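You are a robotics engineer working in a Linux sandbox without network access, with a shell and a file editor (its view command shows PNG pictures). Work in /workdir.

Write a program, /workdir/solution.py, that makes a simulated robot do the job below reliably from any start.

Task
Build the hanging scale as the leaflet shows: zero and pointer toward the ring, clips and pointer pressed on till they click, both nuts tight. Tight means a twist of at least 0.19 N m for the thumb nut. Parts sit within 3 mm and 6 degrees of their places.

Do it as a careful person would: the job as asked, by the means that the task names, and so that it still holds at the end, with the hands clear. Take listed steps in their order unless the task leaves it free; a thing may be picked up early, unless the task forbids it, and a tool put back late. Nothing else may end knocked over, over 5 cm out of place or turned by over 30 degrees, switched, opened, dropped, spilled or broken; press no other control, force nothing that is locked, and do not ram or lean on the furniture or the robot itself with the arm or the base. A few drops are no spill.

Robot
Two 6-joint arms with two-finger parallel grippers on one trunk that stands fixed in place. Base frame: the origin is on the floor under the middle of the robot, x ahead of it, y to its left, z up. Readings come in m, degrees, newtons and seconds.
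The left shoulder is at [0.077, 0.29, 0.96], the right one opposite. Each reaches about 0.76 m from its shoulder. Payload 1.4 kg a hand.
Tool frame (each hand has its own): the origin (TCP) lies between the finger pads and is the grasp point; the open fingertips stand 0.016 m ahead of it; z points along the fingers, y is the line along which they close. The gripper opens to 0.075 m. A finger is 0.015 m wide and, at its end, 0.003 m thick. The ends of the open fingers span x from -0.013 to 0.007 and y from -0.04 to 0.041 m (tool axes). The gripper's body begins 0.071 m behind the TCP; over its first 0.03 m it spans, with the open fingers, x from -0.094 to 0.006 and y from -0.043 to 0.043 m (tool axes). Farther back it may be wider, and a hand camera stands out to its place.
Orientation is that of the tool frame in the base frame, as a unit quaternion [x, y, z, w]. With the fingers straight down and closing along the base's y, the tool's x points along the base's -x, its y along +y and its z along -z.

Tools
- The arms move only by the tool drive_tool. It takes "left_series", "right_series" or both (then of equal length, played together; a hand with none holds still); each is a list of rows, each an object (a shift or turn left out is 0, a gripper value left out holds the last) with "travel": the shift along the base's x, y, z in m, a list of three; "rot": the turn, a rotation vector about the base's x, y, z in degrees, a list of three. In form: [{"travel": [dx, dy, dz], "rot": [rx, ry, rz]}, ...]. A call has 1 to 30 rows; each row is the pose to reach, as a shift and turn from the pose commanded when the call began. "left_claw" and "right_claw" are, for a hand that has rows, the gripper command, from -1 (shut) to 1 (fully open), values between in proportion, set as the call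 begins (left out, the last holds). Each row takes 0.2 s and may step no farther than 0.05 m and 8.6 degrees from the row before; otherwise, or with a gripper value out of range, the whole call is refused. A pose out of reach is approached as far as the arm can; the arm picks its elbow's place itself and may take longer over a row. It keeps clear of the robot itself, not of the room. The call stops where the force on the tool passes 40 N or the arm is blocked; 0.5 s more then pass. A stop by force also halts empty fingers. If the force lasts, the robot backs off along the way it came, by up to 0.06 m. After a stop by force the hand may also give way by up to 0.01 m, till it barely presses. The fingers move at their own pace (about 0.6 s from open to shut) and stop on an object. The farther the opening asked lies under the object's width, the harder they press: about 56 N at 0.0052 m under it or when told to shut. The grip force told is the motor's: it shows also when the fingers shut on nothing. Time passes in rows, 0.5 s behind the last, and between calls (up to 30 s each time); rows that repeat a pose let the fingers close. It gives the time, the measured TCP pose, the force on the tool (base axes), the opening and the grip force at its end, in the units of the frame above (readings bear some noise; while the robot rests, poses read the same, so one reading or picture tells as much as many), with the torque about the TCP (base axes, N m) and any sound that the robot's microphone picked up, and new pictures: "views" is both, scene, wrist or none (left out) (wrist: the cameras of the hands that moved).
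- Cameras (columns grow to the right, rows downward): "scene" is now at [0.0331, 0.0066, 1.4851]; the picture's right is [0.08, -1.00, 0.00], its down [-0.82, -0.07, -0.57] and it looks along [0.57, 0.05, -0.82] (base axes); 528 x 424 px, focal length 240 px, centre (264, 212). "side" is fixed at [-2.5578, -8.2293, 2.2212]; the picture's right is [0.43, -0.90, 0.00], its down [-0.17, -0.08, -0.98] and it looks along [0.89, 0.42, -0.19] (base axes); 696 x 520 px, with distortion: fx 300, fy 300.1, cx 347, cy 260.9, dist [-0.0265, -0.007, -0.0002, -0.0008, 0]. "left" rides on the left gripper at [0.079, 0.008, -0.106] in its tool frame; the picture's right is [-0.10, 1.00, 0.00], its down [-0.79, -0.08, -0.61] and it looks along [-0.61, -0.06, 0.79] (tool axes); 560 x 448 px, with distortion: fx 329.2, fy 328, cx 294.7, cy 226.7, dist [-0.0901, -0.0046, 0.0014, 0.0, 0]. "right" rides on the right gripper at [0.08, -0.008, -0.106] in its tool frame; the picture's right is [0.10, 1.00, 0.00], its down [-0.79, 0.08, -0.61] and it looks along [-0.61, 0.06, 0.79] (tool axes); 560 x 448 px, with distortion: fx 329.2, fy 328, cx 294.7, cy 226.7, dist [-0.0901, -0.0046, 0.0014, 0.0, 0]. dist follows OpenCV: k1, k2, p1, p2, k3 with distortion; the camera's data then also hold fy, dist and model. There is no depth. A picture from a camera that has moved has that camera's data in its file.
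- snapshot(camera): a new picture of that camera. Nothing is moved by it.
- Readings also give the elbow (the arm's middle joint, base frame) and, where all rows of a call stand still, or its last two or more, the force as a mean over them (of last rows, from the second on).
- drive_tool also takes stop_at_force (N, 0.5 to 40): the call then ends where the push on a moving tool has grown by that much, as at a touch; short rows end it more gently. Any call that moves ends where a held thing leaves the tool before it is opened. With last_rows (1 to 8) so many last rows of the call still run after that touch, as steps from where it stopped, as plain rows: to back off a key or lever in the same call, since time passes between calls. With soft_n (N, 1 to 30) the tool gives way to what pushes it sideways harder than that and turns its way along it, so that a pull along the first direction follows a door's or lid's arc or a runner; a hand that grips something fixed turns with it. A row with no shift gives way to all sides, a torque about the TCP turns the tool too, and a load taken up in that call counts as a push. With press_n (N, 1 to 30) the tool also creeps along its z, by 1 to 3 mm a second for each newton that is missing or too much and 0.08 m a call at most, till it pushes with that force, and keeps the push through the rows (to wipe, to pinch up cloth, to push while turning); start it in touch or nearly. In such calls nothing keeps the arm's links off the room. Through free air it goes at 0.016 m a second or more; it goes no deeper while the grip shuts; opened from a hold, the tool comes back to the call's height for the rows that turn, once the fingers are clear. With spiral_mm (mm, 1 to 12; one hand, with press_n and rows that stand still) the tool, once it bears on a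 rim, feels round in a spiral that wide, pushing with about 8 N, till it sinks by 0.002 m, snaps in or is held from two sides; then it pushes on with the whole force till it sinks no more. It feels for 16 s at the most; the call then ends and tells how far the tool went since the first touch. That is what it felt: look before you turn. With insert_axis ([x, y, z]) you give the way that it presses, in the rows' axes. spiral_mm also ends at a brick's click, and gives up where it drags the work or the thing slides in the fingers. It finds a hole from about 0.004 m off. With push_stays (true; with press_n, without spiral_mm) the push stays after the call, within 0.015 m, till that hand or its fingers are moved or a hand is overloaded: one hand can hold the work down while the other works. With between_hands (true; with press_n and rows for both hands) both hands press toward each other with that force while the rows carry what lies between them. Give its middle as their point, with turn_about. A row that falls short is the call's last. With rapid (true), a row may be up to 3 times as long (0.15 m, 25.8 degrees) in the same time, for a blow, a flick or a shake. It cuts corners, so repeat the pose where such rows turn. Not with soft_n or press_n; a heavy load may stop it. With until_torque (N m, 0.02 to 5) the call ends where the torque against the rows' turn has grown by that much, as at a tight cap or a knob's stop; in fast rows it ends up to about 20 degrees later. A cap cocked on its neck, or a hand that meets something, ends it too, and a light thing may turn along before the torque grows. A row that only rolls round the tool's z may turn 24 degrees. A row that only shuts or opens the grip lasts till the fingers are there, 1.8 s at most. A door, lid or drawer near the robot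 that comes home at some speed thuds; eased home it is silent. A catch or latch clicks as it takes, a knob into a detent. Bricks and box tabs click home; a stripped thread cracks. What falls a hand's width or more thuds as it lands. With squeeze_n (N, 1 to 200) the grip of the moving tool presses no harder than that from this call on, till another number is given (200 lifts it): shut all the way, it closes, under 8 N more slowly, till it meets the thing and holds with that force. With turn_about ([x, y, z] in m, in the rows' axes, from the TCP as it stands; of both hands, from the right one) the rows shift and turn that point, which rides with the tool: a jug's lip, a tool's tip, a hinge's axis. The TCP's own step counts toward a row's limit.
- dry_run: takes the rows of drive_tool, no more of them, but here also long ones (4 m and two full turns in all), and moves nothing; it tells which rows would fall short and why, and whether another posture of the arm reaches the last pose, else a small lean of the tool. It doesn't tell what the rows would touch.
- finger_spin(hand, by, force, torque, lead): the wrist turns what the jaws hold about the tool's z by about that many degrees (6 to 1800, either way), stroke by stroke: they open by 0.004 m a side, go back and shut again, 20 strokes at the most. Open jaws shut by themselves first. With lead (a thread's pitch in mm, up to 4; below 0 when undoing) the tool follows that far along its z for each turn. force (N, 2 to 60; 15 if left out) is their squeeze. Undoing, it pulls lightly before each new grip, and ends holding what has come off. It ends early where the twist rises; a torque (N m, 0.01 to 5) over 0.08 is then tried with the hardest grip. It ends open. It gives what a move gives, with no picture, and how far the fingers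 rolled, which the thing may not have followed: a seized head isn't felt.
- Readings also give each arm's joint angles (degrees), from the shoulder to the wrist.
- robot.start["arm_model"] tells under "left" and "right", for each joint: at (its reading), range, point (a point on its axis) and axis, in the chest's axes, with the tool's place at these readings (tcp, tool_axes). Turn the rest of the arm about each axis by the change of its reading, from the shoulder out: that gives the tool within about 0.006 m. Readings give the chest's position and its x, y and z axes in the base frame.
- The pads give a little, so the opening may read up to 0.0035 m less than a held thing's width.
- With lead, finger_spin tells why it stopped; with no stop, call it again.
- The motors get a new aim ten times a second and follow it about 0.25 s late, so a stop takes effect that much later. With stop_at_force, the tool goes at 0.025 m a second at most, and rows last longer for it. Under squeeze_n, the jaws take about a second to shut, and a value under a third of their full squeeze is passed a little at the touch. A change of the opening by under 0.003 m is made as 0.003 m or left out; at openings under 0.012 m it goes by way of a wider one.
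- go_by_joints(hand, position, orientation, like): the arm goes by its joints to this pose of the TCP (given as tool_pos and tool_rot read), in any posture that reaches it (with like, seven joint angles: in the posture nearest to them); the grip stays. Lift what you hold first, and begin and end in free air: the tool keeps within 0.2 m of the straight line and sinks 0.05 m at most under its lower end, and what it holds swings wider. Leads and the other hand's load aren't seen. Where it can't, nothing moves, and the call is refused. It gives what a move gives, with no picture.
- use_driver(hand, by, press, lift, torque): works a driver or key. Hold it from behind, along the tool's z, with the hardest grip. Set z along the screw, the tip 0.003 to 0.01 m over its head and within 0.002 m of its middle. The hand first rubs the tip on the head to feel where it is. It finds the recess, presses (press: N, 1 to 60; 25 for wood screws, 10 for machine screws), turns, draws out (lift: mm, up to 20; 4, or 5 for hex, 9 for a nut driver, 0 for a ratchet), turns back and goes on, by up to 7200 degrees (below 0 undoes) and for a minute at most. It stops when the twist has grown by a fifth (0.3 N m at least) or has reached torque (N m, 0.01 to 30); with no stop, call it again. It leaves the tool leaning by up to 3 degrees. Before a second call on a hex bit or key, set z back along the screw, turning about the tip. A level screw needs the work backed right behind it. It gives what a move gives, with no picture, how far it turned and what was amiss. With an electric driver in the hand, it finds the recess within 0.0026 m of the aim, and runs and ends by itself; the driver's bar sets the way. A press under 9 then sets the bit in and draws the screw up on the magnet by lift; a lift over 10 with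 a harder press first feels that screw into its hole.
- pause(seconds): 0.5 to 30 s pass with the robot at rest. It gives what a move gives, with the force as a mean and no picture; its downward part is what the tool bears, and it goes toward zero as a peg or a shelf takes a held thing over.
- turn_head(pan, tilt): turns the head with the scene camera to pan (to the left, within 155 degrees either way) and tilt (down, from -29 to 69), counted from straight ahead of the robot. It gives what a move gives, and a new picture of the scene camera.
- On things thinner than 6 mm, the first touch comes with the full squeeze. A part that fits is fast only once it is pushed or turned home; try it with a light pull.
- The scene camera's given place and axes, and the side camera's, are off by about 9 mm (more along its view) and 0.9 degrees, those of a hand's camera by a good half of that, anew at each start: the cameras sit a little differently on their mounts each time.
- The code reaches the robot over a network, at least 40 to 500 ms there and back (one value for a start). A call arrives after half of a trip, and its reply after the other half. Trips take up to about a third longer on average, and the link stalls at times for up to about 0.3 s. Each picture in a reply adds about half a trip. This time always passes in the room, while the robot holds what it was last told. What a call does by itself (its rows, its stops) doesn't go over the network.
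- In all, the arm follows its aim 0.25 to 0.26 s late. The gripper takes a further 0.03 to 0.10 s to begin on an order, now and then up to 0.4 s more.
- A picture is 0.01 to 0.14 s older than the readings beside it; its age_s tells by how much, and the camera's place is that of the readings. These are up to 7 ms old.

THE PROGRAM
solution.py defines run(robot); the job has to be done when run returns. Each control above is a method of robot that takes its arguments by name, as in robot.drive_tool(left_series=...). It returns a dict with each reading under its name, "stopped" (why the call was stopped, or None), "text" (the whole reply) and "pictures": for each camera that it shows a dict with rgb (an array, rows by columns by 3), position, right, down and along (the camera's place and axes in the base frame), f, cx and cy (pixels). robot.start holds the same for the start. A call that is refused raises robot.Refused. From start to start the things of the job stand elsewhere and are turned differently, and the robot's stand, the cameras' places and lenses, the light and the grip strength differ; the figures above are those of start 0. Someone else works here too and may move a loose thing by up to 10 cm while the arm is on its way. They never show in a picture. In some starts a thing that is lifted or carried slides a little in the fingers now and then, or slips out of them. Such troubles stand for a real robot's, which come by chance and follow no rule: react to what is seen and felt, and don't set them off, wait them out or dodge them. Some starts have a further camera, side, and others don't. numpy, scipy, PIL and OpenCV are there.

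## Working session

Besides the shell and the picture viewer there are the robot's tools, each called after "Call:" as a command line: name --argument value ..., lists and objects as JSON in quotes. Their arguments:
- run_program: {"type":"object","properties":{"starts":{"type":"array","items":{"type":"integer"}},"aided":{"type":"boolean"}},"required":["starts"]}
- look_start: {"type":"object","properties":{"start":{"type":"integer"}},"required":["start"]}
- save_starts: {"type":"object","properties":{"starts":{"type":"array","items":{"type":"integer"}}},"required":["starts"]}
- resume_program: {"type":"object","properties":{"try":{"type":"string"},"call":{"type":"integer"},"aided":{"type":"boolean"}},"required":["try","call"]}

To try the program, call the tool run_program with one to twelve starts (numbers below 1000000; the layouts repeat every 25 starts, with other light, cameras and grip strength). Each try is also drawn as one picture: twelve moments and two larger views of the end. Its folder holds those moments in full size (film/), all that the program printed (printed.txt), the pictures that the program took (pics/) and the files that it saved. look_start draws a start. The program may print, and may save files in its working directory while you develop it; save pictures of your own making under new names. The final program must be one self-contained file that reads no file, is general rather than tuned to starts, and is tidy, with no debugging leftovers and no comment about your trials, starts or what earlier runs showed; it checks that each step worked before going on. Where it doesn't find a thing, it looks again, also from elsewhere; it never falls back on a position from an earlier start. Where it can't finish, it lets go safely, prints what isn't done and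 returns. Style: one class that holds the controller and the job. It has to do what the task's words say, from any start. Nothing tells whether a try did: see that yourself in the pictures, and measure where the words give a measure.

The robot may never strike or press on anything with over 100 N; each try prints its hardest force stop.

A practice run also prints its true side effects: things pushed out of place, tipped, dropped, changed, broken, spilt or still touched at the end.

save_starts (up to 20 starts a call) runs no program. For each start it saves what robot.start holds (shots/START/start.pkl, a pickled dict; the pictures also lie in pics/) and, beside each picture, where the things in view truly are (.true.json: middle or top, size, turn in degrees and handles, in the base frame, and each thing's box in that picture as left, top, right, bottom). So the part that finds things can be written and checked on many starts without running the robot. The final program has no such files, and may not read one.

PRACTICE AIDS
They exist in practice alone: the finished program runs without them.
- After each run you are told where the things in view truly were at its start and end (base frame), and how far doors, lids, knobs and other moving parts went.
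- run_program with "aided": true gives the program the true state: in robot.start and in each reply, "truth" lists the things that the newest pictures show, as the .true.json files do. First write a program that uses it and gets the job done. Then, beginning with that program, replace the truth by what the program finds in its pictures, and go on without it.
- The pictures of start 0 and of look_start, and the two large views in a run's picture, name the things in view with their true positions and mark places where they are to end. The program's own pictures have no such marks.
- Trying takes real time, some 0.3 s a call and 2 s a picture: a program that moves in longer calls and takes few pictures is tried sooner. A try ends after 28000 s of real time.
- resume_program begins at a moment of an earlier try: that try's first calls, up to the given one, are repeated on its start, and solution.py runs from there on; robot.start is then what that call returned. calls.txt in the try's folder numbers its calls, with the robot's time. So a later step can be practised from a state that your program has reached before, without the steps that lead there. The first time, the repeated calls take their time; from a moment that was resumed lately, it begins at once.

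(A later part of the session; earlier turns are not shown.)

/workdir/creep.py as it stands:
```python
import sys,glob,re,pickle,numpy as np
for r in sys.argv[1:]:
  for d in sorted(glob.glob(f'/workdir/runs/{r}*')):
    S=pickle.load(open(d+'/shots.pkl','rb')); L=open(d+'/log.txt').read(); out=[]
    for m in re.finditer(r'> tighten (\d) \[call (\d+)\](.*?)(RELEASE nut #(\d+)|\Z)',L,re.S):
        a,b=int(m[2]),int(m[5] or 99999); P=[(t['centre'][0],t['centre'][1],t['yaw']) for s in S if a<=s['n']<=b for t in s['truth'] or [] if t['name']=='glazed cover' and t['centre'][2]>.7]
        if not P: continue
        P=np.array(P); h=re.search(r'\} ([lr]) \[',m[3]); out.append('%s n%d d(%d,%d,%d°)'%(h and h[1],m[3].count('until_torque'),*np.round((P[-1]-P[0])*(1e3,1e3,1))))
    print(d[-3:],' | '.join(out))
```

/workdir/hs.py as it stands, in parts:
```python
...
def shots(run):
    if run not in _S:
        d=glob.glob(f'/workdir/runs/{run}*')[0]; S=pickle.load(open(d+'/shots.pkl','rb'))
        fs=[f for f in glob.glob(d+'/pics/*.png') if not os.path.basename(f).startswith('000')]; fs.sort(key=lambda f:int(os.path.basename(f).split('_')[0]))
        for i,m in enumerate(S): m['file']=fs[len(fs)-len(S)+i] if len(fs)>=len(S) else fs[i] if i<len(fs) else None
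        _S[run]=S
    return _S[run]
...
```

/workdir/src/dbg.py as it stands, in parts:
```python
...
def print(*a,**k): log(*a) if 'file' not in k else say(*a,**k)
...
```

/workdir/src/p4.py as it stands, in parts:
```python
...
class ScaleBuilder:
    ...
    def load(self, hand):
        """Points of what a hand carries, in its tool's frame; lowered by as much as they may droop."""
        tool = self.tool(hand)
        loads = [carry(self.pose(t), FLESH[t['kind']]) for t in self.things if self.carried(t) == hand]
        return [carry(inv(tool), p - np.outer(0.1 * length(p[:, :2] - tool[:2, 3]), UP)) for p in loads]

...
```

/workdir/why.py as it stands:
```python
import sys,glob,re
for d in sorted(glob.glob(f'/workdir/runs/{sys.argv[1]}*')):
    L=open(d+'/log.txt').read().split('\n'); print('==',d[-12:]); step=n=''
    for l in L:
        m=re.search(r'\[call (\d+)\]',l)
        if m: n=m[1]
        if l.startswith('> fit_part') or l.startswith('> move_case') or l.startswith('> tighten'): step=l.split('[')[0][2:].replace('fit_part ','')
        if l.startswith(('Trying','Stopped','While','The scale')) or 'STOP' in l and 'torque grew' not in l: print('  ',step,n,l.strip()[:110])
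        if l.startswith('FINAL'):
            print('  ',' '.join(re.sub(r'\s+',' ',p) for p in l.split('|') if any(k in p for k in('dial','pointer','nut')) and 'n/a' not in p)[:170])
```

Call:
run_program --starts '[162,163,164,165,166,168,170,171,173,177,181,184]' --aided true

```text
start 162: the program ran to its end; ended at 1341 s after 729 calls; force stops 0; side effects: none; picture: runs/065_start162/film.png
truly, at the start (base frame, m): ring hanger middle [0.419, -0.278, 0.748], turned -88.0 degrees; hook bar middle [0.71, -0.206, 0.748], turned 38.0 degrees; coil spring middle [0.446, -0.08, 0.746], turned 123.0 degrees; coil spring middle [0.431, 0.084, 0.746], turned -123.0 degrees; brass pinion middle [0.47, 0.245, 0.778], turned -90.0 degrees; bearing bridge middle [0.462, 0.364, 0.76], turned -95.0 degrees; scale dial middle [0.71, -0.402, 0.745], turned 1.0 degrees; glazed cover middle [0.725, 0.401, 0.755], turned -157.0 degrees; scale pointer middle [0.427, -0.148, 0.746], turned -95.0 degrees; push clip middle [0.431, 0.459, 0.754], turned -130.0 degrees; thumb nut middle [0.403, -0.007, 0.753], turned -163.0 degrees; push clip middle [0.609, 0.218, 0.746], turned 130.0 degrees; thumb nut middle [0.372, 0.296, 0.753], turned -82.0 degrees; scale case middle [0.575, 0.05, 0.791], turned -90.0 degrees
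truly, at the end (base frame, m): ring hanger middle [0.443, 0.012, 0.752], turned -148.0 degrees; hook bar middle [0.359, 0.141, 0.752], turned -147.0 degrees; scale dial middle [0.393, 0.091, 0.787], turned -147.0 degrees; glazed cover middle [0.389, 0.087, 0.801], turned 22.0 degrees; scale pointer middle [0.405, 0.072, 0.803], turned -147.0 degrees; thumb nut middle [0.437, -0.2, 0.751], turned 1.0 degrees; thumb nut middle [0.372, 0.296, 0.753], turned -82.0 degrees; scale case middle [0.393, 0.09, 0.773], turned -147.0 degrees
238 views, clock 1341 calls 729 cpu 247 MB 221

start 163: the program ran to its end; ended at 2101 s after 1302 calls; force stops 0; side effects: none; picture: runs/065_start163/film.png
truly, at the start (base frame, m): ring hanger middle [0.505, -0.126, 0.748], turned 156.0 degrees; hook bar middle [0.718, -0.108, 0.748], turned -76.0 degrees; coil spring middle [0.489, 0.001, 0.746], turned -88.0 degrees; coil spring middle [0.484, -0.28, 0.746], turned -3.0 degrees; brass pinion middle [0.52, 0.295, 0.778], turned -90.0 degrees; bearing bridge middle [0.481, 0.386, 0.751], turned -86.0 degrees; scale dial middle [0.624, -0.337, 0.745], turned -94.0 degrees; glazed cover middle [0.77, 0.445, 0.755], turned 43.0 degrees; scale pointer middle [0.502, -0.458, 0.746], turned 89.0 degrees; push clip middle [0.424, 0.294, 0.746], turned -63.0 degrees; thumb nut middle [0.464, 0.485, 0.761], turned -7.0 degrees; thumb nut middle [0.501, 0.173, 0.753], turned -36.0 degrees
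truly, at the end (base frame, m): ring hanger middle [0.546, -0.056, 0.752], turned -109.0 degrees; hook bar middle [0.402, -0.004, 0.752], turned -110.0 degrees; brass pinion middle [0.459, -0.025, 0.774], turned -141.0 degrees; scale dial middle [0.459, -0.024, 0.787], turned -109.0 degrees; glazed cover middle [0.459, -0.025, 0.801], turned -110.0 degrees; scale pointer middle [0.479, -0.033, 0.803], turned -112.0 degrees; thumb nut middle [0.422, -0.124, 0.812], turned -107.0 degrees; thumb nut middle [0.496, 0.075, 0.812], turned 56.0 degrees
355 views, clock 2101 calls 1302 cpu 169 MB 232

start 164: the program ran to its end; ended at 2333 s after 1224 calls; force stops 0; side effects: none; picture: runs/065_start164/film.png
truly, at the start (base frame, m): ring hanger middle [0.579, -0.335, 0.748], turned 15.0 degrees; hook bar middle [0.711, -0.197, 0.748], turned -81.0 degrees; coil spring middle [0.492, -0.328, 0.746], turned -170.0 degrees; coil spring middle [0.501, -0.163, 0.746], turned 3.0 degrees; brass pinion middle [0.57, 0.195, 0.778], turned -90.0 degrees; bearing bridge middle [0.551, 0.291, 0.759], turned -82.0 degrees; scale dial middle [0.738, -0.424, 0.745], turned -89.0 degrees; glazed cover middle [0.779, 0.417, 0.755], turned 77.0 degrees; scale pointer middle [0.526, -0.524, 0.746], turned 119.0 degrees; push clip middle [0.469, 0.32, 0.746], turned 14.0 degrees; thumb nut middle [0.507, 0.51, 0.753], turned 31.0 degrees; push clip middle [0.53, 0.113, 0.746], turned 62.0 degrees; thumb nut middle [0.522, 0.045, 0.753], turned -66.0 degrees; scale case middle [0.675, 0.0, 0.791], turned -90.0 degrees
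truly, at the end (base frame, m): hook bar middle [0.423, -0.223, 0.752], turned -76.0 degrees; scale dial middle [0.482, -0.208, 0.787], turned -76.0 degrees; glazed cover middle [0.482, -0.209, 0.801], turned -76.0 degrees; scale pointer middle [0.503, -0.203, 0.803], turned -76.0 degrees; thumb nut middle [0.508, -0.311, 0.812], turned -134.0 degrees; thumb nut middle [0.455, -0.106, 0.812], turned -44.0 degrees; scale case middle [0.481, -0.209, 0.773], turned -76.0 degrees
335 views, clock 2332 calls 1224 cpu 175 MB 208

start 165: the program ran to its end; ended at 381 s after 148 calls; force stops 0; side effects: none; picture: runs/065_start165/film.png
truly, at the start (base frame, m): ring hanger middle [0.543, -0.445, 0.748], turned -9.0 degrees; hook bar middle [0.679, -0.244, 0.748], turned -95.0 degrees; coil spring middle [0.434, -0.106, 0.746], turned -10.0 degrees; coil spring middle [0.431, -0.351, 0.746], turned -10.0 degrees; brass pinion middle [0.52, 0.145, 0.778], turned -90.0 degrees; bearing bridge middle [0.478, 0.277, 0.751], turned -87.0 degrees; scale dial middle [0.755, -0.427, 0.745], turned -27.0 degrees; glazed cover middle [0.724, 0.323, 0.755], turned 89.0 degrees; scale pointer middle [0.458, -0.561, 0.746], turned 125.0 degrees; push clip middle [0.511, -0.029, 0.746], turned 67.0 degrees; thumb nut middle [0.49, -0.13, 0.753], turned 31.0 degrees; push clip middle [0.482, 0.033, 0.746], turned -94.0 degrees; thumb nut middle [0.474, 0.076, 0.753], turned 167.0 degrees
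truly, at the end (base frame, m): ring hanger middle [0.543, -0.445, 0.748], turned -9.0 degrees; hook bar middle [0.679, -0.244, 0.748], turned -95.0 degrees; coil spring middle [0.434, -0.106, 0.746], turned -10.0 degrees; coil spring middle [0.426, 0.035, 0.746], turned -150.0 degrees; brass pinion middle [0.52, 0.145, 0.778], turned -90.0 degrees; bearing bridge middle [0.478, 0.277, 0.751], turned -87.0 degrees; scale dial middle [0.755, -0.427, 0.745], turned -27.0 degrees; glazed cover middle [0.724, 0.323, 0.755], turned 89.0 degrees; scale pointer middle [0.458, -0.561, 0.746], turned 125.0 degrees; push clip middle [0.511, -0.029, 0.746], turned 67.0 degrees; thumb nut middle [0.49, -0.13, 0.753], turned 31.0 degrees; push clip middle [0.482, 0.033, 0.746], turned -94.0 degrees; thumb nut middle [0.474, 0.076, 0.753], turned 167.0 degrees
54 views, clock 381 calls 148 cpu 45 MB 215

start 166: the program ran to its end; ended at 1137 s after 869 calls; force stops 0; side effects: none; picture: runs/065_start166/film.png
truly, at the start (base frame, m): ring hanger middle [0.491, -0.382, 0.748], turned -21.0 degrees; hook bar middle [0.672, -0.265, 0.748], turned 120.0 degrees; coil spring middle [0.416, 0.034, 0.746], turned -84.0 degrees; coil spring middle [0.442, -0.15, 0.746], turned -112.0 degrees; brass pinion middle [0.47, 0.145, 0.778], turned -90.0 degrees; bearing bridge middle [0.471, 0.293, 0.76], turned -91.0 degrees; scale dial middle [0.74, -0.453, 0.745], turned -13.0 degrees; glazed cover middle [0.737, 0.299, 0.755], turned 22.0 degrees; scale pointer middle [0.454, -0.578, 0.746], turned -166.0 degrees; push clip middle [0.509, 0.477, 0.746], turned -91.0 degrees; thumb nut middle [0.655, 0.116, 0.753], turned 128.0 degrees; push clip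 middle [0.434, 0.259, 0.754], turned 30.0 degrees; thumb nut middle [0.533, 0.127, 0.753], turned 105.0 degrees
truly, at the end (base frame, m): ring hanger middle [0.476, -0.271, 0.748], turned 1.0 degrees; hook bar middle [0.419, -0.041, 0.752], turned 30.0 degrees; coil spring middle [0.38, -0.252, 0.746], turned 1.0 degrees; coil spring middle [0.442, -0.15, 0.746], turned -112.0 degrees; brass pinion middle [0.47, 0.145, 0.778], turned -90.0 degrees; bearing bridge middle [0.471, 0.293, 0.76], turned -91.0 degrees; scale dial middle [0.74, -0.453, 0.745], turned -13.0 degrees; glazed cover middle [0.737, 0.299, 0.755], turned 22.0 degrees; scale pointer middle [0.454, -0.578, 0.746], turned -166.0 degrees; thumb nut middle [0.655, 0.116, 0.753], turned 128.0 degrees; push clip middle [0.434, 0.259, 0.754], turned 30.0 degrees; thumb nut middle [0.533, 0.127, 0.753], turned 105.0 degrees
247 views, clock 1137 calls 869 cpu 95 MB 218

start 168: the program ran to its end; ended at 2053 s after 1021 calls; force stops 0; side effects: none; picture: runs/065_start168/film.png
truly, at the start (base frame, m): ring hanger middle [0.41, -0.365, 0.748], turned -136.0 degrees; hook bar middle [0.62, -0.022, 0.748], turned 88.0 degrees; coil spring middle [0.372, 0.281, 0.746], turned 12.0 degrees; coil spring middle [0.391, -0.164, 0.746], turned -139.0 degrees; brass pinion middle [0.42, 0.395, 0.778], turned -90.0 degrees; bearing bridge middle [0.42, 0.542, 0.76], turned -90.0 degrees; scale dial middle [0.622, -0.237, 0.745], turned -94.0 degrees; glazed cover middle [0.692, 0.594, 0.755], turned 166.0 degrees; scale pointer middle [0.361, -0.015, 0.746], turned 10.0 degrees; thumb nut middle [0.382, 0.518, 0.761], turned -79.0 degrees; push clip middle [0.327,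 0.549, 0.748], turned -101.0 degrees; thumb nut middle [0.518, 0.371, 0.753], turned -82.0 degrees; scale case middle [0.525, 0.2, 0.791], turned -90.0 degrees
truly, at the end (base frame, m): ring hanger middle [0.446, -0.042, 0.752], turned -126.0 degrees; hook bar middle [0.321, 0.047, 0.752], turned -126.0 degrees; coil spring middle [0.352, -0.017, 0.753], turned -125.0 degrees; brass pinion middle [0.371, 0.012, 0.774], turned -155.0 degrees; bearing bridge middle [0.371, 0.012, 0.765], turned 54.0 degrees; scale dial middle [0.37, 0.012, 0.787], turned -126.0 degrees; glazed cover middle [0.372, 0.012, 0.801], turned 55.0 degrees; scale pointer middle [0.388, 0.0, 0.803], turned -126.0 degrees; thumb nut middle [0.309, -0.074, 0.812], turned -9.0 degrees; thumb nut middle [0.432, 0.099, 0.812], turned -165.0 degrees
292 views, clock 2052 calls 1021 cpu 181 MB 300

start 170: the program ran to its end; ended at 1671 s after 1023 calls; force stops 0; side effects: none; picture: runs/065_start170/film.png
truly, at the start (base frame, m): ring hanger middle [0.408, -0.269, 0.748], turned 127.0 degrees; hook bar middle [0.64, -0.201, 0.748], turned -86.0 degrees; coil spring middle [0.431, -0.094, 0.746], turned -133.0 degrees; coil spring middle [0.444, 0.075, 0.746], turned 175.0 degrees; brass pinion middle [0.47, 0.195, 0.778], turned -90.0 degrees; bearing bridge middle [0.469, 0.31, 0.759], turned -89.0 degrees; scale dial middle [0.637, -0.379, 0.745], turned 61.0 degrees; glazed cover middle [0.703, 0.384, 0.755], turned 38.0 degrees; scale pointer middle [0.403, -0.454, 0.746], turned 144.0 degrees; push clip middle [0.402, 0.316, 0.754], turned -15.0 degrees; thumb nut middle [0.372, 0.137, 0.753], turned -39.0 degrees; push clip middle [0.521, 0.299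, 0.746], turned 76.0 degrees; thumb nut middle [0.366, 0.046, 0.753], turned 141.0 degrees; scale case middle [0.575, 0.0, 0.791], turned -90.0 degrees
truly, at the end (base frame, m): ring hanger middle [0.444, -0.056, 0.752], turned -138.0 degrees; hook bar middle [0.343, 0.059, 0.752], turned -138.0 degrees; scale dial middle [0.382, 0.014, 0.787], turned -139.0 degrees; glazed cover middle [0.382, 0.013, 0.801], turned -139.0 degrees; scale pointer middle [0.397, -0.003, 0.803], turned -139.0 degrees; thumb nut middle [0.303, -0.056, 0.812], turned 72.0 degrees; thumb nut middle [0.463, 0.083, 0.812], turned 163.0 degrees
294 views, clock 1671 calls 1023 cpu 161 MB 226

start 171: the program ran to its end; ended at 1872 s after 1143 calls; force stops 0; side effects: none; picture: runs/065_start171/film.png
truly, at the start (base frame, m): ring hanger middle [0.467, -0.281, 0.748], turned -87.0 degrees; hook bar middle [0.549, -0.174, 0.748], turned -86.0 degrees; coil spring middle [0.459, 0.047, 0.746], turned -34.0 degrees; coil spring middle [0.419, -0.06, 0.746], turned -118.0 degrees; brass pinion middle [0.47, 0.245, 0.778], turned -90.0 degrees; bearing bridge middle [0.443, 0.344, 0.756], turned -91.0 degrees; scale dial middle [0.634, -0.359, 0.745], turned 178.0 degrees; glazed cover middle [0.726, 0.408, 0.755], turned 52.0 degrees; scale pointer middle [0.404, -0.408, 0.746], turned 137.0 degrees; push clip middle [0.404, 0.355, 0.754], turned 37.0 degrees; thumb nut middle [0.36, 0.254, 0.751], turned -173.0 degrees; push clip middle [0.459, 0.177, 0.746], turned -27.0 degrees; thumb nut middle [0.398, 0.15, 0.753], turned 61.0 degrees; scale case middle [0.575, 0.05, 0.791], turned -90.0 degrees
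truly, at the end (base frame, m): ring hanger middle [0.47, -0.116, 0.752], turned -131.0 degrees; hook bar middle [0.354, -0.016, 0.752], turned -130.0 degrees; scale dial middle [0.4, -0.056, 0.787], turned -131.0 degrees; glazed cover middle [0.4, -0.057, 0.801], turned -131.0 degrees; scale pointer middle [0.416, -0.07, 0.803], turned -131.0 degrees; thumb nut middle [0.469, 0.025, 0.812], turned 38.0 degrees; thumb nut middle [0.331, -0.136, 0.812], turned 46.0 degrees
318 views, clock 1872 calls 1143 cpu 170 MB 229

start 173: the program ran to its end; ended at 2179 s after 1177 calls; force stops 0; side effects: none; picture: runs/065_start173/film.png
truly, at the start (base frame, m): ring hanger middle [0.443, -0.205, 0.748], turned -164.0 degrees; hook bar middle [0.616, -0.113, 0.748], turned 84.0 degrees; coil spring middle [0.438, -0.001, 0.746], turned -16.0 degrees; coil spring middle [0.426, 0.194, 0.746], turned 140.0 degrees; brass pinion middle [0.47, 0.345, 0.778], turned -90.0 degrees; bearing bridge middle [0.449, 0.46, 0.759], turned -79.0 degrees; scale dial middle [0.754, -0.301, 0.745], turned 46.0 degrees; glazed cover middle [0.785, 0.478, 0.755], turned 150.0 degrees; scale pointer middle [0.492, -0.354, 0.746], turned -101.0 degrees; push clip middle [0.516, 0.356, 0.746], turned -53.0 degrees; thumb nut middle [0.592, 0.408, 0.753], turned -148.0 degrees; push clip middle [0.371, 0.382, 0.746], turned 78.0 degrees; thumb nut middle [0.578, 0.323, 0.753], turned -60.0 degrees
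truly, at the end (base frame, m): ring hanger middle [0.489, -0.029, 0.752], turned -121.0 degrees; hook bar middle [0.358, 0.051, 0.752], turned -121.0 degrees; scale dial middle [0.409, 0.02, 0.787], turned -121.0 degrees; glazed cover middle [0.41, 0.02, 0.801], turned -121.0 degrees; scale pointer middle [0.428, 0.008, 0.803], turned -122.0 degrees; thumb nut middle [0.354, -0.071, 0.812], turned -84.0 degrees; thumb nut middle [0.465, 0.11, 0.812], turned -127.0 degrees
326 views, clock 2179 calls 1177 cpu 202 MB 255

start 177: the program ran to its end; ended at 2243 s after 1325 calls; force stops 0; side effects: none; picture: runs/065_start177/film.png
truly, at the start (base frame, m): ring hanger middle [0.387, -0.351, 0.748], turned -4.0 degrees; hook bar middle [0.671, -0.201, 0.748], turned -80.0 degrees; coil spring middle [0.406, -0.081, 0.746], turned 37.0 degrees; coil spring middle [0.474, -0.272, 0.746], turned -163.0 degrees; brass pinion middle [0.47, 0.195, 0.778], turned -90.0 degrees; bearing bridge middle [0.47, 0.342, 0.76], turned -90.0 degrees; scale dial middle [0.639, -0.415, 0.745], turned -124.0 degrees; glazed cover middle [0.71, 0.354, 0.755], turned 166.0 degrees; scale pointer middle [0.41, -0.498, 0.746], turned 92.0 degrees; push clip middle [0.407, 0.472, 0.746], turned -163.0 degrees; thumb nut middle [0.428, 0.377, 0.761], turned -40.0 degrees; push clip middle [0.446, 0.464, 0.746], turned 74.0 degrees; thumb nut middle [0.403, 0.056, 0.753], turned 164.0 degrees; scale case middle [0.575, 0.0, 0.791], turned -90.0 degrees
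truly, at the end (base frame, m): ring hanger middle [0.355, 0.032, 0.752], turned 35.0 degrees; hook bar middle [0.444, -0.093, 0.752], turned 34.0 degrees; coil spring middle [0.436, -0.021, 0.753], turned -144.0 degrees; scale dial middle [0.409, -0.043, 0.787], turned 35.0 degrees; glazed cover middle [0.409, -0.043, 0.801], turned 36.0 degrees; scale pointer middle [0.396, -0.026, 0.803], turned 36.0 degrees; thumb nut middle [0.494, 0.019, 0.812], turned 48.0 degrees; thumb nut middle [0.323, -0.106, 0.812], turned 127.0 degrees
364 views, clock 2243 calls 1325 cpu 184 MB 232

start 181: the program ran to its end; ended at 1780 s after 1105 calls; force stops 0; side effects: scale case on the floor; scale hook on the floor; scale spring0 on the floor; scale dial on the floor; scale cover on the floor; picture: runs/065_start181/film.png
truly, at the start (base frame, m): ring hanger middle [0.559, -0.208, 0.748], turned 122.0 degrees; hook bar middle [0.748, -0.182, 0.748], turned 43.0 degrees; coil spring middle [0.456, -0.06, 0.746], turned -53.0 degrees; coil spring middle [0.458, 0.088, 0.746], turned 84.0 degrees; brass pinion middle [0.52, 0.245, 0.778], turned -90.0 degrees; bearing bridge middle [0.52, 0.392, 0.76], turned -90.0 degrees; scale dial middle [0.739, -0.416, 0.745], turned -18.0 degrees; glazed cover middle [0.777, 0.4, 0.755], turned -160.0 degrees; scale pointer middle [0.487, -0.379, 0.746], turned -144.0 degrees; push clip middle [0.472, 0.321, 0.754], turned -58.0 degrees; thumb nut middle [0.46, 0.217, 0.754], turned -86.0 degrees; push clip middle [0.438, 0.153, 0.746], turned -180.0 degrees; thumb nut middle [0.48, 0.012, 0.753], turned -172.0 degrees; scale case middle [0.625, 0.05, 0.791], turned -90.0 degrees
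truly, at the end (base frame, m): ring hanger middle [0.146, 0.136, 0.088], turned -168.0 degrees; hook bar middle [0.094, 0.271, 0.035], turned -167.0 degrees; brass pinion middle [0.121, 0.228, 0.074], turned -157.0 degrees; scale dial middle [0.125, 0.234, 0.085], turned -163.0 degrees; glazed cover middle [0.127, 0.239, 0.097], turned -169.0 degrees; scale pointer middle [0.135, 0.222, 0.107], turned -173.0 degrees; thumb nut middle [0.458, 0.175, 0.751], turned 24.0 degrees; thumb nut middle [0.227, 0.263, 0.064], turned 61.0 degrees
ERR Mishap('the arm met something on its way, or lost its load')
316 views, clock 1780 calls 1105 cpu 148 MB 218

start 184: the program ran to its end; ended at 2902 s after 2332 calls; force stops 0; side effects: none; picture: runs/065_start184/film.png
truly, at the start (base frame, m): ring hanger middle [0.528, -0.372, 0.748], turned -17.0 degrees; hook bar middle [0.676, -0.2, 0.748], turned -92.0 degrees; coil spring middle [0.716, -0.006, 0.746], turned -160.0 degrees; coil spring middle [0.418, -0.062, 0.746], turned 85.0 degrees; brass pinion middle [0.47, 0.195, 0.778], turned -90.0 degrees; bearing bridge middle [0.436, 0.342, 0.751], turned -93.0 degrees; scale dial middle [0.707, -0.436, 0.745], turned -95.0 degrees; glazed cover middle [0.637, 0.371, 0.755], turned 72.0 degrees; scale pointer middle [0.541, -0.503, 0.746], turned 17.0 degrees; push clip middle [0.374, 0.394, 0.746], turned -132.0 degrees; thumb nut middle [0.478, 0.473, 0.753], turned -178.0 degrees; push clip middle [0.432, 0.509, 0.746], turned 166.0 degrees; thumb nut middle [0.394, 0.115, 0.753], turned -10.0 degrees; scale case middle [0.575, 0.0, 0.791], turned -90.0 degrees
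truly, at the end (base frame, m): ring hanger middle [0.474, -0.223, 0.748], turned 0.0 degrees; hook bar middle [0.439, 0.12, 0.758], turned 119.0 degrees; coil spring middle [0.716, -0.006, 0.746], turned -160.0 degrees; coil spring middle [0.418, -0.062, 0.746], turned 85.0 degrees; brass pinion middle [0.47, 0.195, 0.778], turned -90.0 degrees; bearing bridge middle [0.436, 0.342, 0.751], turned -93.0 degrees; scale dial middle [0.707, -0.436, 0.745], turned -95.0 degrees; glazed cover middle [0.637, 0.371, 0.755], turned 72.0 degrees; scale pointer middle [0.541, -0.503, 0.746], turned 17.0 degrees; thumb nut middle [0.478, 0.473, 0.753], turned -178.0 degrees; thumb nut middle [0.389, -0.2, 0.753], turned -1.0 degrees; scale case middle [0.386, 0.089, 0.777], turned 119.0 degrees
615 views, clock 2902 calls 2332 cpu 218 MB 222
```

```bash
cd /workdir; cp -r src src_065
python why.py 065 2>&1 | cut -c1-220 | head -70; python creep.py 065 2>&1 | cut -c1-200 | head -30
```

```text
== 065_start162
   cover 0  661 Trying again: the cover is not in its place.
   cover 0  723 Stopped, as the cover could not be picked up. Not fitted: cover, nut, nut
    dial [-0.5 -0.8 -0.5 0. 0. ]   pointer [-0.3 0.6 -1. 0. 0. ]   nut [ 11.4 -184.2 -64.8 0. 90. ]   nut [ 15. 267.2 -66.8 0. 73. ]
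== 065_start163
   clip 1  429 STOP 440 drive_tool stopped in row 1 (right hand): the held thing left the tool; the commanded pose is now the
   clip 1  429 Trying again: the hand met something, or lost its load.
   tighten 1  1172 The scale is built.
    dial [-0.9 -0.4 -0.5 2. 0. ]   pointer [-0.1 0.5 -1. -1. 0. ]   nut [-0.6 -1.3 -5.8 0. 0. ]   nut [-0.3 0.9 -5.8 0. 0. ]
== 065_start164
   tighten 1  1096 The scale is built.
    dial [-0.7 1.2 -0.5 0. 0. ]   pointer [-0.5 1.8 -1. 0. 0. ]   nut [-0.2 -0.3 -5.8 0. 0. ]   nut [-0.5 1.5 -5.8 -0. 0. ]
== 065_start165
   move_case  106 STOP 107 drive_tool stopped in row 5 (right hand): the held thing left the tool; the commanded pose is now the
   move_case  106 Trying again: the arm met something on its way, or lost its load.
   move_case  125 STOP 126 drive_tool stopped in row 5 (right hand): the held thing left the tool; the commanded pose is now the
   move_case  125 Trying again: the arm met something on its way, or lost its load.
   move_case  130 Stopped, as the case is lost from sight. Not fitted: hook bar, hanger, spring, spring, pinion, bridge, clip, c
    dial [373.2 82.2 -83.5 51. 0. ]   pointer [ 434.4 -216.8 -99. -157. 0. ]   nut [ -71.2 -88.1 -105.8 -0. 90. ]   nut [ -78.4 -115.3 -105.8 0. 90. ]
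== 065_start166
   hanger 0  246 Trying again: the case has moved.
   hanger 0  857 Stopped, as the hanger could not be picked up. Not fitted: hanger, spring, spring, pinion, bridge, clip, clip,
    dial [ 72.8 -577.8 -42.5 -43. 0. ]   pointer [-231.6 -522.9 -58. 164. 0. ]   nut [289.6 28. -64.8 0. 90. ]   nut [ 77.6 28. -64.8 0. 90. ]
== 065_start168
   tighten 1  895 The scale is built.
    dial [ 0.6 -0.8 -0.5 -1. 0. ]   pointer [-0.3 -0.2 -1. -1. 0. ]   nut [-0.3 0.1 -5.8 -0. 0. ]   nut [ 0. -1.5 -5.8 0. 0. ]
== 065_start170
   cover 0  567 Trying again: the cover is held the wrong way.
   cover 0  591 Trying again: the cover is held the wrong way.
   tighten 1  898 The scale is built.
    dial [ 0.1 -1.4 -0.5 0. 0. ]   pointer [-0.1 0.3 -1. 0. 0. ]   nut [-0.3 -0.3 -5.8 -0. 0. ]   nut [-0.4 -0.4 -5.8 -0. 0. ]
== 065_start171
   cover 0  641 Trying again: the cover is held the wrong way.
   tighten 1  1016 The scale is built.
    dial [ 0. 0. -0.5 0. 0. ]   pointer [ 0.1 0.3 -1. 0. 0. ]   nut [-0.4 -1.1 -5.8 0. 0. ]   nut [-0.4 0.4 -5.8 0. 0. ]
== 065_start173
   cover 0  642 Trying again: the cover is held the wrong way.
   tighten 1  1044 The scale is built.
    dial [ 0.5 -0.8 -0.5 1. 0. ]   pointer [ 0.6 0.6 -1. 0. 0. ]   nut [ 0.5 -1.1 -5.8 -0. 0. ]   nut [ 0.8 0.7 -5.8 0. 0. ]
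== 065_start177
   nut 0  752 Trying again: the case has moved.
   tighten 1  1077 The scale is built.
    dial [ 0.8 -0.6 -0.5 -1. 0. ]   pointer [ 0.3 -0.2 -1. 0. 0. ]   nut [ 0.2 -1. -5.8 0. 0. ]   nut [ 0. -0.4 -5.8 0. 0. ]
== 065_start181
   tighten 0  874 Stopped, as row 1 steps farther than a row can; nothing moved. Not fitted: nut, nut
   tighten 0  1100 STOP 1104 drive_tool stopped in row 15 (left hand): the held thing left the tool; the commanded pose is now th
== 065_start184
   hanger 0  275 STOP 337 drive_tool stopped in row 5 (right hand): it sank and bears again, or is held from two sides; the com
   hanger 0  275 Trying again: the case has moved.
   hanger 0  619 STOP 628 drive_tool stopped in row 2 (right hand): the held thing left the tool; the commanded pose is now the
   hanger 0  619 Trying again: the hand met something, or lost its load.
   hanger 0  961 STOP 965 drive_tool stopped in row 1 (right hand): the held thing left the tool; the commanded pose is now the
   hanger 0  1114 STOP 1124 drive_tool stopped in row 1 (right hand): the held thing left the tool; the commanded pose is now th
   hanger 0  1114 Trying again: the hand met something, or lost its load.
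   hanger 0  1578 STOP 1587 drive_tool stopped in row 1 (right hand): the held thing left the tool; the commanded pose is now th
   hanger 0  1578 Trying again: the hand met something, or lost its load.
   hanger 0  1731 STOP 1742 drive_tool stopped in row 1 (right hand): the held thing left the tool; the commanded pose is now th
   hanger 0  1731 Trying again: the hand met something, or lost its load.
   hanger 0  2320 Stopped, as the hanger could not be picked up. Not fitted: hanger, spring, spring, pinion, bridge, clip, clip,
    dial [-614.8 -26.2 -46.5 146. 0. ]   pointer [-613.5 155.8 -62. -102. 0. ]   nut [-148.2 137.5 -68.8 -0. 90. ]   nut [ 185.3 -266.6 -68.8 0. 90. ]
162 
163 l n38 d(5,5,-4°) | r n20 d(2,3,0°)
164 r n22 d(-9,14,-22°) | r n20 d(0,-3,0°)
165 
166 
168 l n20 d(4,2,-4°) | r n20 d(0,-4,-2°)
170 l n19 d(5,3,-1°) | r n20 d(-2,-3,-2°)
171 l n34 d(8,2,-10°) | r n20 d(1,2,-2°)
173 l n20 d(2,2,0°) | r n20 d(3,4,-1°)
177 r n20 d(3,4,0°) | l n39 d(24,11,-9°)
181 l n37 d(54,112,166°)
184 
```

```bash
cd /workdir; cat creep.py | head -30; awk '/> tighten/{f=1} f' runs/065_start181/log.txt | grep "call\|tighten\|Stop\|grip" | cut -c1-190 | head -90
```

```text
import sys,glob,re,pickle,numpy as np
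for r in sys.argv[1:]:
  for d in sorted(glob.glob(f'/workdir/runs/{r}*')):
    S=pickle.load(open(d+'/shots.pkl','rb')); L=open(d+'/log.txt').read(); out=[]
    for m in re.finditer(r'> tighten (\d) \[call (\d+)\](.*?)(RELEASE nut #(\d+)|\Z)',L,re.S):
        a,b=int(m[2]),int(m[5] or 99999); P=[(t['centre'][0],t['centre'][1],t['yaw']) for s in S if a<=s['n']<=b for t in s['truth'] or [] if t['name']=='glazed cover' and t['centre'][2]>.7]
        if not P: continue
        P=np.array(P); h=re.search(r'\} ([lr]) \[',m[3]); out.append('%s n%d d(%d,%d,%d°)'%(h and h[1],m[3].count('until_torque'),*np.round((P[-1]-P[0])*(1e3,1e3,1))))
    print(d[-3:],' | '.join(out))
> tighten 0 [call 874]
  call 879 drive_tool {'press_n': 3} l [450.7 114.4 829.4] F [ 1.1 -0.2  4.9] w 3.9 0.1 
  grip w 24.2
  call 886 drive_tool {'until_torque': 0.2} l [518.9 113.4 835.2] F [12.6 -0.8  5.6] w 23.9 58.1 
  grip w 23.9
  call 892 drive_tool {'until_torque': 0.2} l [518.  113.  834.7] F [11.  -1.1  5.3] w 23.9 57.9 
  grip w 24.6
  call 898 drive_tool {'until_torque': 0.2} l [515.9 113.3 832.9] F [13.9 -4.  -0.7] w 24.4 58.2 
  grip w 24.2
  call 904 drive_tool {'until_torque': 0.2} l [514.1 113.3 834.2] F [3.4 2.4 3.8] w 23.9 57.8 
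  grip w 24.2
  call 910 drive_tool {'until_torque': 0.2} l [515.9 113.3 834.1] F [9.3 0.6 4.2] w 23.9 57.2 
  grip w 24.2
  call 916 drive_tool {'until_torque': 0.2} l [515.8 112.9 834.4] F [ 8.9 -1.9  5. ] w 23.9 58.0 
  grip w 24.4
  call 922 drive_tool {'until_torque': 0.2} l [517.  113.1 835. ] F [12.  -2.6  5.3] w 24.2 58.1 
  grip w 24.6
  call 928 drive_tool {'until_torque': 0.2} l [517.6 112.9 833.9] F [10.6 -2.4  4.4] w 24.4 58.0 
  grip w 24.6
  call 934 drive_tool {'until_torque': 0.2} l [517.8 113.7 834. ] F [-8.8  5.6  0.5] w 24.6 58.2 
  grip w 24.6
  call 940 drive_tool {'until_torque': 0.2} l [518.  112.8 834.1] F [12.4 -2.1  4. ] w 24.6 57.9 
  grip w 24.6
  call 946 drive_tool {'until_torque': 0.2} l [519.1 113.3 833.4] F [-2.7  4.2  2. ] w 24.6 58.6 
  grip w 23.9
  call 952 drive_tool {'until_torque': 0.2} l [519.  113.6 833.8] F [ 9.1 -1.3  2.6] w 23.9 57.3 
  grip w 24.4
  call 958 drive_tool {'until_torque': 0.2} l [519.4 113.5 833.6] F [1.2 2.4 3. ] w 24.2 58.0 
  grip w 24.2
  call 964 drive_tool {'until_torque': 0.2} l [519.2 113.3 833.5] F [11.  -2.2  5.8] w 24.2 57.8 
  grip w 24.4
  call 970 drive_tool {'until_torque': 0.2} l [519.6 113.3 834. ] F [-7.4  5.8  3.8] w 24.2 55.9 
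  grip w 24.4
  call 976 drive_tool {'until_torque': 0.2} l [519.9 113.1 833.2] F [-9.3  6.3  0.1] w 24.2 57.3 
  grip w 24.2
  call 982 drive_tool {'until_torque': 0.2} l [521.7 113.2 834.2] F [-7.6  4.8 -0.2] w 23.9 57.8 
  grip w 24.2
  call 988 drive_tool {'until_torque': 0.2} l [521.7 113.8 834. ] F [-7.6  4.3  0. ] w 23.9 57.8 
  grip w 24.4
  call 994 drive_tool {'until_torque': 0.2} l [515.8 113.8 834.2] F [ 6.1 -1.5  2. ] w 24.2 57.7 stopped in row 7 (left hand): the torque grew by the amount asked; the commanded pose is now 
  grip w 24.6
  call 1000 drive_tool {'until_torque': 0.32} l [511.  111.2 833.4] F [ 1.6 -2.2  0.8] w 23.9 58.7 
  grip w 24.6
  call 1006 drive_tool {'until_torque': 0.2} l [513.9 110.6 833.9] F [10.1 -2.8  1.4] w 23.9 58.2 stopped in row 3 (left hand): the torque grew by the amount asked; the commanded pose is now
  grip w 24.6
  call 1012 drive_tool {'until_torque': 0.32} l [515.6 111.  834.1] F [-8.   3.   0.1] w 23.9 58.2 
  grip w 24.6
  call 1018 drive_tool {'until_torque': 0.2} l [516.1 110.5 833.3] F [ 6.3 -1.6  3.2] w 24.6 58.3 stopped in row 2 (left hand): the torque grew by the amount asked; the commanded pose is now
  grip w 24.6
  call 1024 drive_tool {'until_torque': 0.32} l [519.6 109.1 834.5] F [ 1.1 -0.8  3.8] w 23.9 55.0 
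  grip w 24.6
  call 1029 drive_tool {'until_torque': 0.2} l [522.5 111.  833.8] F [ 7.1 -2.1  2.4] w 23.9 58.2 stopped in row 3 (left hand): the torque grew by the amount asked; the commanded pose is now
  grip w 24.6
  call 1035 drive_tool {'until_torque': 0.32} l [525.1 108.2 833.1] F [-7.9  2.8 -2.9] w 24.2 54.5 
  grip w 24.6
  call 1041 drive_tool {'until_torque': 0.2} l [528.4 106.9 833.8] F [ 7.5 -2.1  2.3] w 24.6 58.2 stopped in row 3 (left hand): the torque grew by the amount asked; the commanded pose is now
  grip w 24.6
  call 1047 drive_tool {'until_torque': 0.32} l [532.9 104.  833.8] F [ 8.6 -3.3  5.3] w 23.9 57.9 
  grip w 24.6
  call 1053 drive_tool {'until_torque': 0.2} l [535.1 105.6 834.7] F [ 9.8 -2.3  3.2] w 23.9 54.0 stopped in row 3 (left hand): the torque grew by the amount asked; the commanded pose is now
  grip w 24.6
  call 1058 drive_tool {'until_torque': 0.32} l [538.7 105.7 834. ] F [-9.5  3.5 -0.2] w 23.9 58.0 
  grip w 24.6
  call 1064 drive_tool {'until_torque': 0.2} l [539.3 102.9 833.1] F [ 7.5 -2.9  2.9] w 24.6 58.1 stopped in row 2 (left hand): the torque grew by the amount asked; the commanded pose is now
  grip w 24.6
  call 1070 drive_tool {'until_torque': 0.32} l [546.4 100.8 832.6] F [-8.4  3.  -4.9] w 23.9 58.4 
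  grip w 24.6
  call 1076 drive_tool {'until_torque': 0.2} l [551.5 102.2 835.2] F [11.  -4.   2.7] w 23.9 58.7 stopped in row 3 (left hand): the torque grew by the amount asked; the commanded pose is now
  grip w 24.6
  call 1082 drive_tool {'until_torque': 0.32} l [559.1 101.4 835.1] F [-4.9  2.9  0.1] w 24.2 58.3 
  grip w 24.6
  call 1088 drive_tool {'until_torque': 0.2} l [558.3 100.7 834. ] F [-6.6  3.   0.2] w 24.2 58.2 stopped in row 3 (left hand): the torque grew by the amount asked; the commanded pose is now
  grip w 24.6
  call 1094 drive_tool {'until_torque': 0.32} l [562.5  95.  833.4] F [ 1.3 -0.8  3.3] w 24.6 57.8 
  grip w 25.1
Traceback (most recent call last):
  File "solution.py", line 2159, in tighten
    if self.call('drive_tool', **{hand + '_series': rows}, **options)['stopped']:
  File "solution.py", line 2347, in call
    r=super().call(name,**k)
  File "solution.py", line 858, in call
Stopped, as row 1 steps farther than a row can; nothing moved. Not fitted: nut, nut
> empty_hands [call 1100]
Traceback (most recent call last):
```

View /workdir/runs/065_start181/film.png

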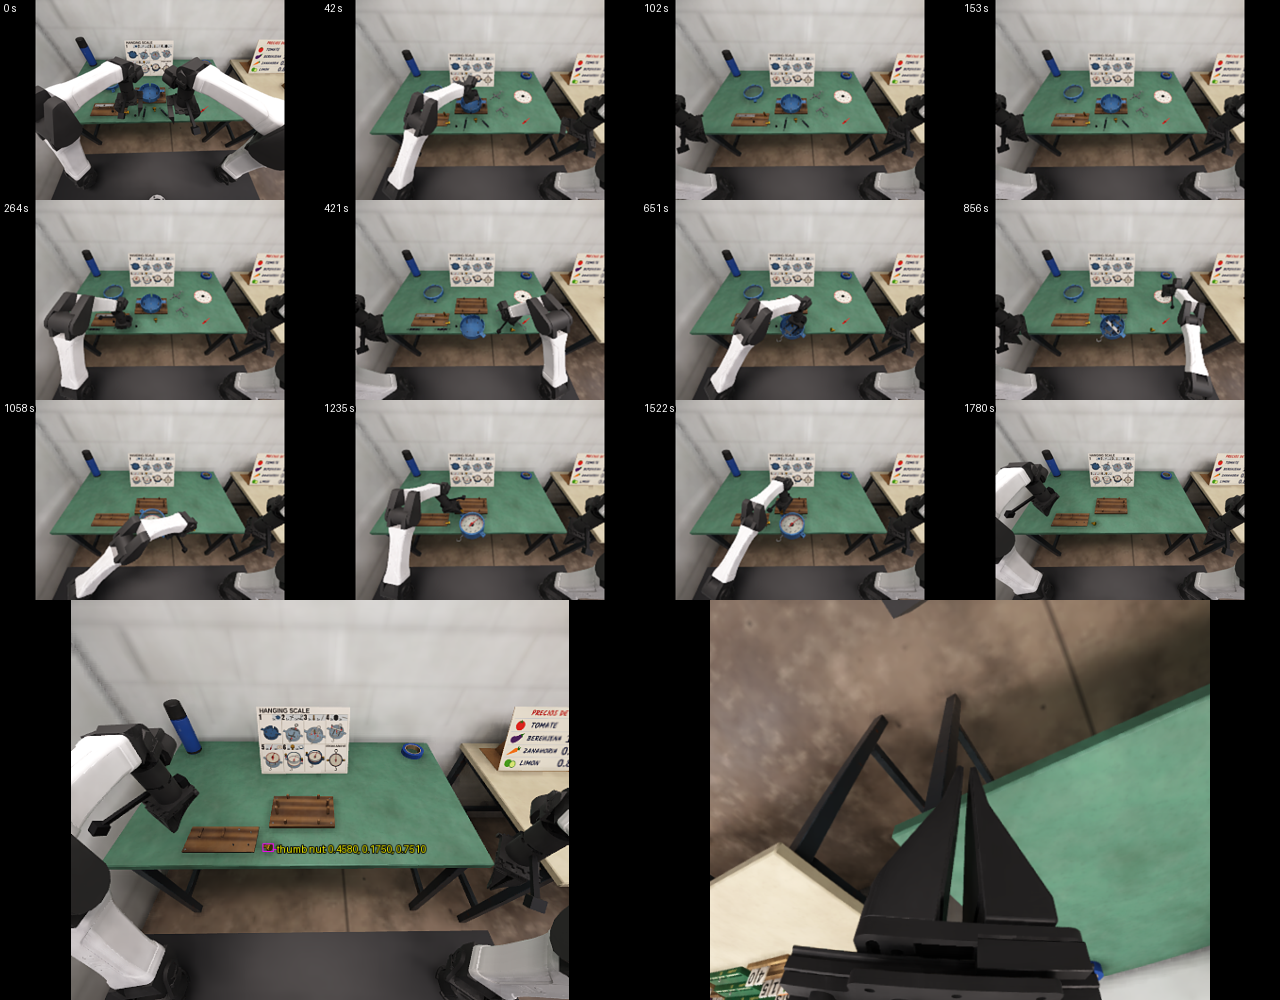

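```bash
cd /workdir; ls runs/065_start181 | head -30; sed -n '994,1001p' runs/065_start181/calls.txt | cut -c1-300
python - <<'EOF'
import pickle,glob,numpy as np
S=pickle.load(open('/workdir/runs/065_start181/shots.pkl','rb'))
for m in S:
    if 975<m['n']<1106:
        t={t['name']+str(i):t for i,t in enumerate(m['truth'] or [])}
        print(m['n'],[(k[:9],np.round(np.array(v['centre'])*1e3,1).tolist(),v['yaw'],v['tilt']) for k,v in t.items() if 'cover' in k or 'nut' in k and v['centre'][2]>.79])
print([t for t in S[-12]['truth'] if 'nut' in t['name']][:1])
EOF
```

```text
calls.txt
ck_177.pkl
ck_236.pkl
ck_278.pkl
ck_307.pkl
ck_346.pkl
ck_382.pkl
ck_421.pkl
ck_467.pkl
ck_508.pkl
ck_569.pkl
ck_591.pkl
ck_651.pkl
ck_73.pkl
film
film.png
log.txt
pics
printed.txt
shots.pkl
solution.py
994 1601.2 s drive_tool
995 1604.2 s drive_tool
996 1604.5 s snapshot
997 1605.8 s drive_tool
998 1606.8 s drive_tool
999 1608.1 s drive_tool
1000 1612.1 s drive_tool
1001 1614.7 s drive_tool
978 [('glazed co', [427.0, 36.0, 801.0], -136.0, 0), ('thumb nut', [504.0, 110.0, 813.0], 14.0, 0)]
984 [('glazed co', [427.0, 36.0, 801.0], -137.0, 0), ('thumb nut', [504.0, 110.0, 813.0], -102.0, 0)]
990 [('glazed co', [427.0, 37.0, 801.0], -137.0, 0), ('thumb nut', [505.0, 110.0, 813.0], 139.0, 0)]
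996 [('glazed co', [427.0, 37.0, 801.0], -137.0, 0), ('thumb nut', [505.0, 110.0, 812.0], 92.0, 0)]
1002 [('glazed co', [428.0, 37.0, 801.0], -138.0, 0), ('thumb nut', [508.0, 109.0, 812.0], 90.0, 0)]
1008 [('glazed co', [429.0, 38.0, 801.0], -139.0, 0), ('thumb nut', [510.0, 108.0, 812.0], 89.0, 0)]
1014 [('glazed co', [429.0, 39.0, 801.0], -140.0, 0), ('thumb nut', [511.0, 107.0, 812.0], 87.0, 0)]
1020 [('glazed co', [430.0, 39.0, 801.0], -141.0, 0), ('thumb nut', [513.0, 107.0, 812.0], 89.0, 0)]
1026 [('glazed co', [430.0, 40.0, 801.0], -141.0, 0), ('thumb nut', [514.0, 106.0, 812.0], 87.0, 0)]
1031 [('glazed co', [431.0, 40.0, 801.0], -142.0, 0), ('thumb nut', [515.0, 106.0, 812.0], 85.0, 0)]
1037 [('glazed co', [433.0, 40.0, 801.0], -144.0, 0), ('thumb nut', [519.0, 103.0, 812.0], 83.0, 0)]
1043 [('glazed co', [430.0, 44.0, 801.0], -148.0, 0), ('thumb nut', [521.0, 101.0, 812.0], 82.0, 0)]
1049 [('glazed co', [431.0, 44.0, 801.0], -149.0, 0), ('thumb nut', [522.0, 100.0, 812.0], 80.0, 0)]
1055 [('glazed co', [431.0, 45.0, 801.0], -149.0, 0), ('thumb nut', [523.0, 100.0, 812.0], 79.0, 0)]
1060 [('glazed co', [433.0, 45.0, 801.0], -150.0, 0), ('thumb nut', [525.0, 99.0, 812.0], 78.0, 0)]
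1066 [('glazed co', [433.0, 48.0, 801.0], -153.0, 0), ('thumb nut', [528.0, 97.0, 812.0], 79.0, 0)]
1072 [('glazed co', [435.0, 48.0, 801.0], -154.0, 0), ('thumb nut', [531.0, 94.0, 812.0], 75.0, 0)]
1078 [('glazed co', [435.0, 48.0, 801.0], -154.0, 0), ('thumb nut', [531.0, 94.0, 812.0], 74.0, 0)]
1084 [('glazed co', [437.0, 48.0, 801.0], -156.0, 0), ('thumb nut', [534.0, 91.0, 812.0], 72.0, 0)]
1090 [('glazed co', [436.0, 48.0, 801.0], -156.0, 0), ('thumb nut', [533.0, 91.0, 812.0], 71.0, 0)]
1096 [('glazed co', [441.0, 51.0, 801.0], -157.0, 0), ('thumb nut', [539.0, 93.0, 812.0], 70.0, 0)]
1103 [('glazed co', [483.0, 148.0, 859.0], 31.0, 51), ('thumb nut', [428.0, 119.0, 946.0], -84.0, 51)]
[{'name': 'thumb nut', 'centre': [0.46, 0.217, 0.754], 'size': [0.026, 0.026, 0.033], 'yaw': -86.0, 'tilt': 94, 'foot_top_z': [0.74, 0.768]}]
```

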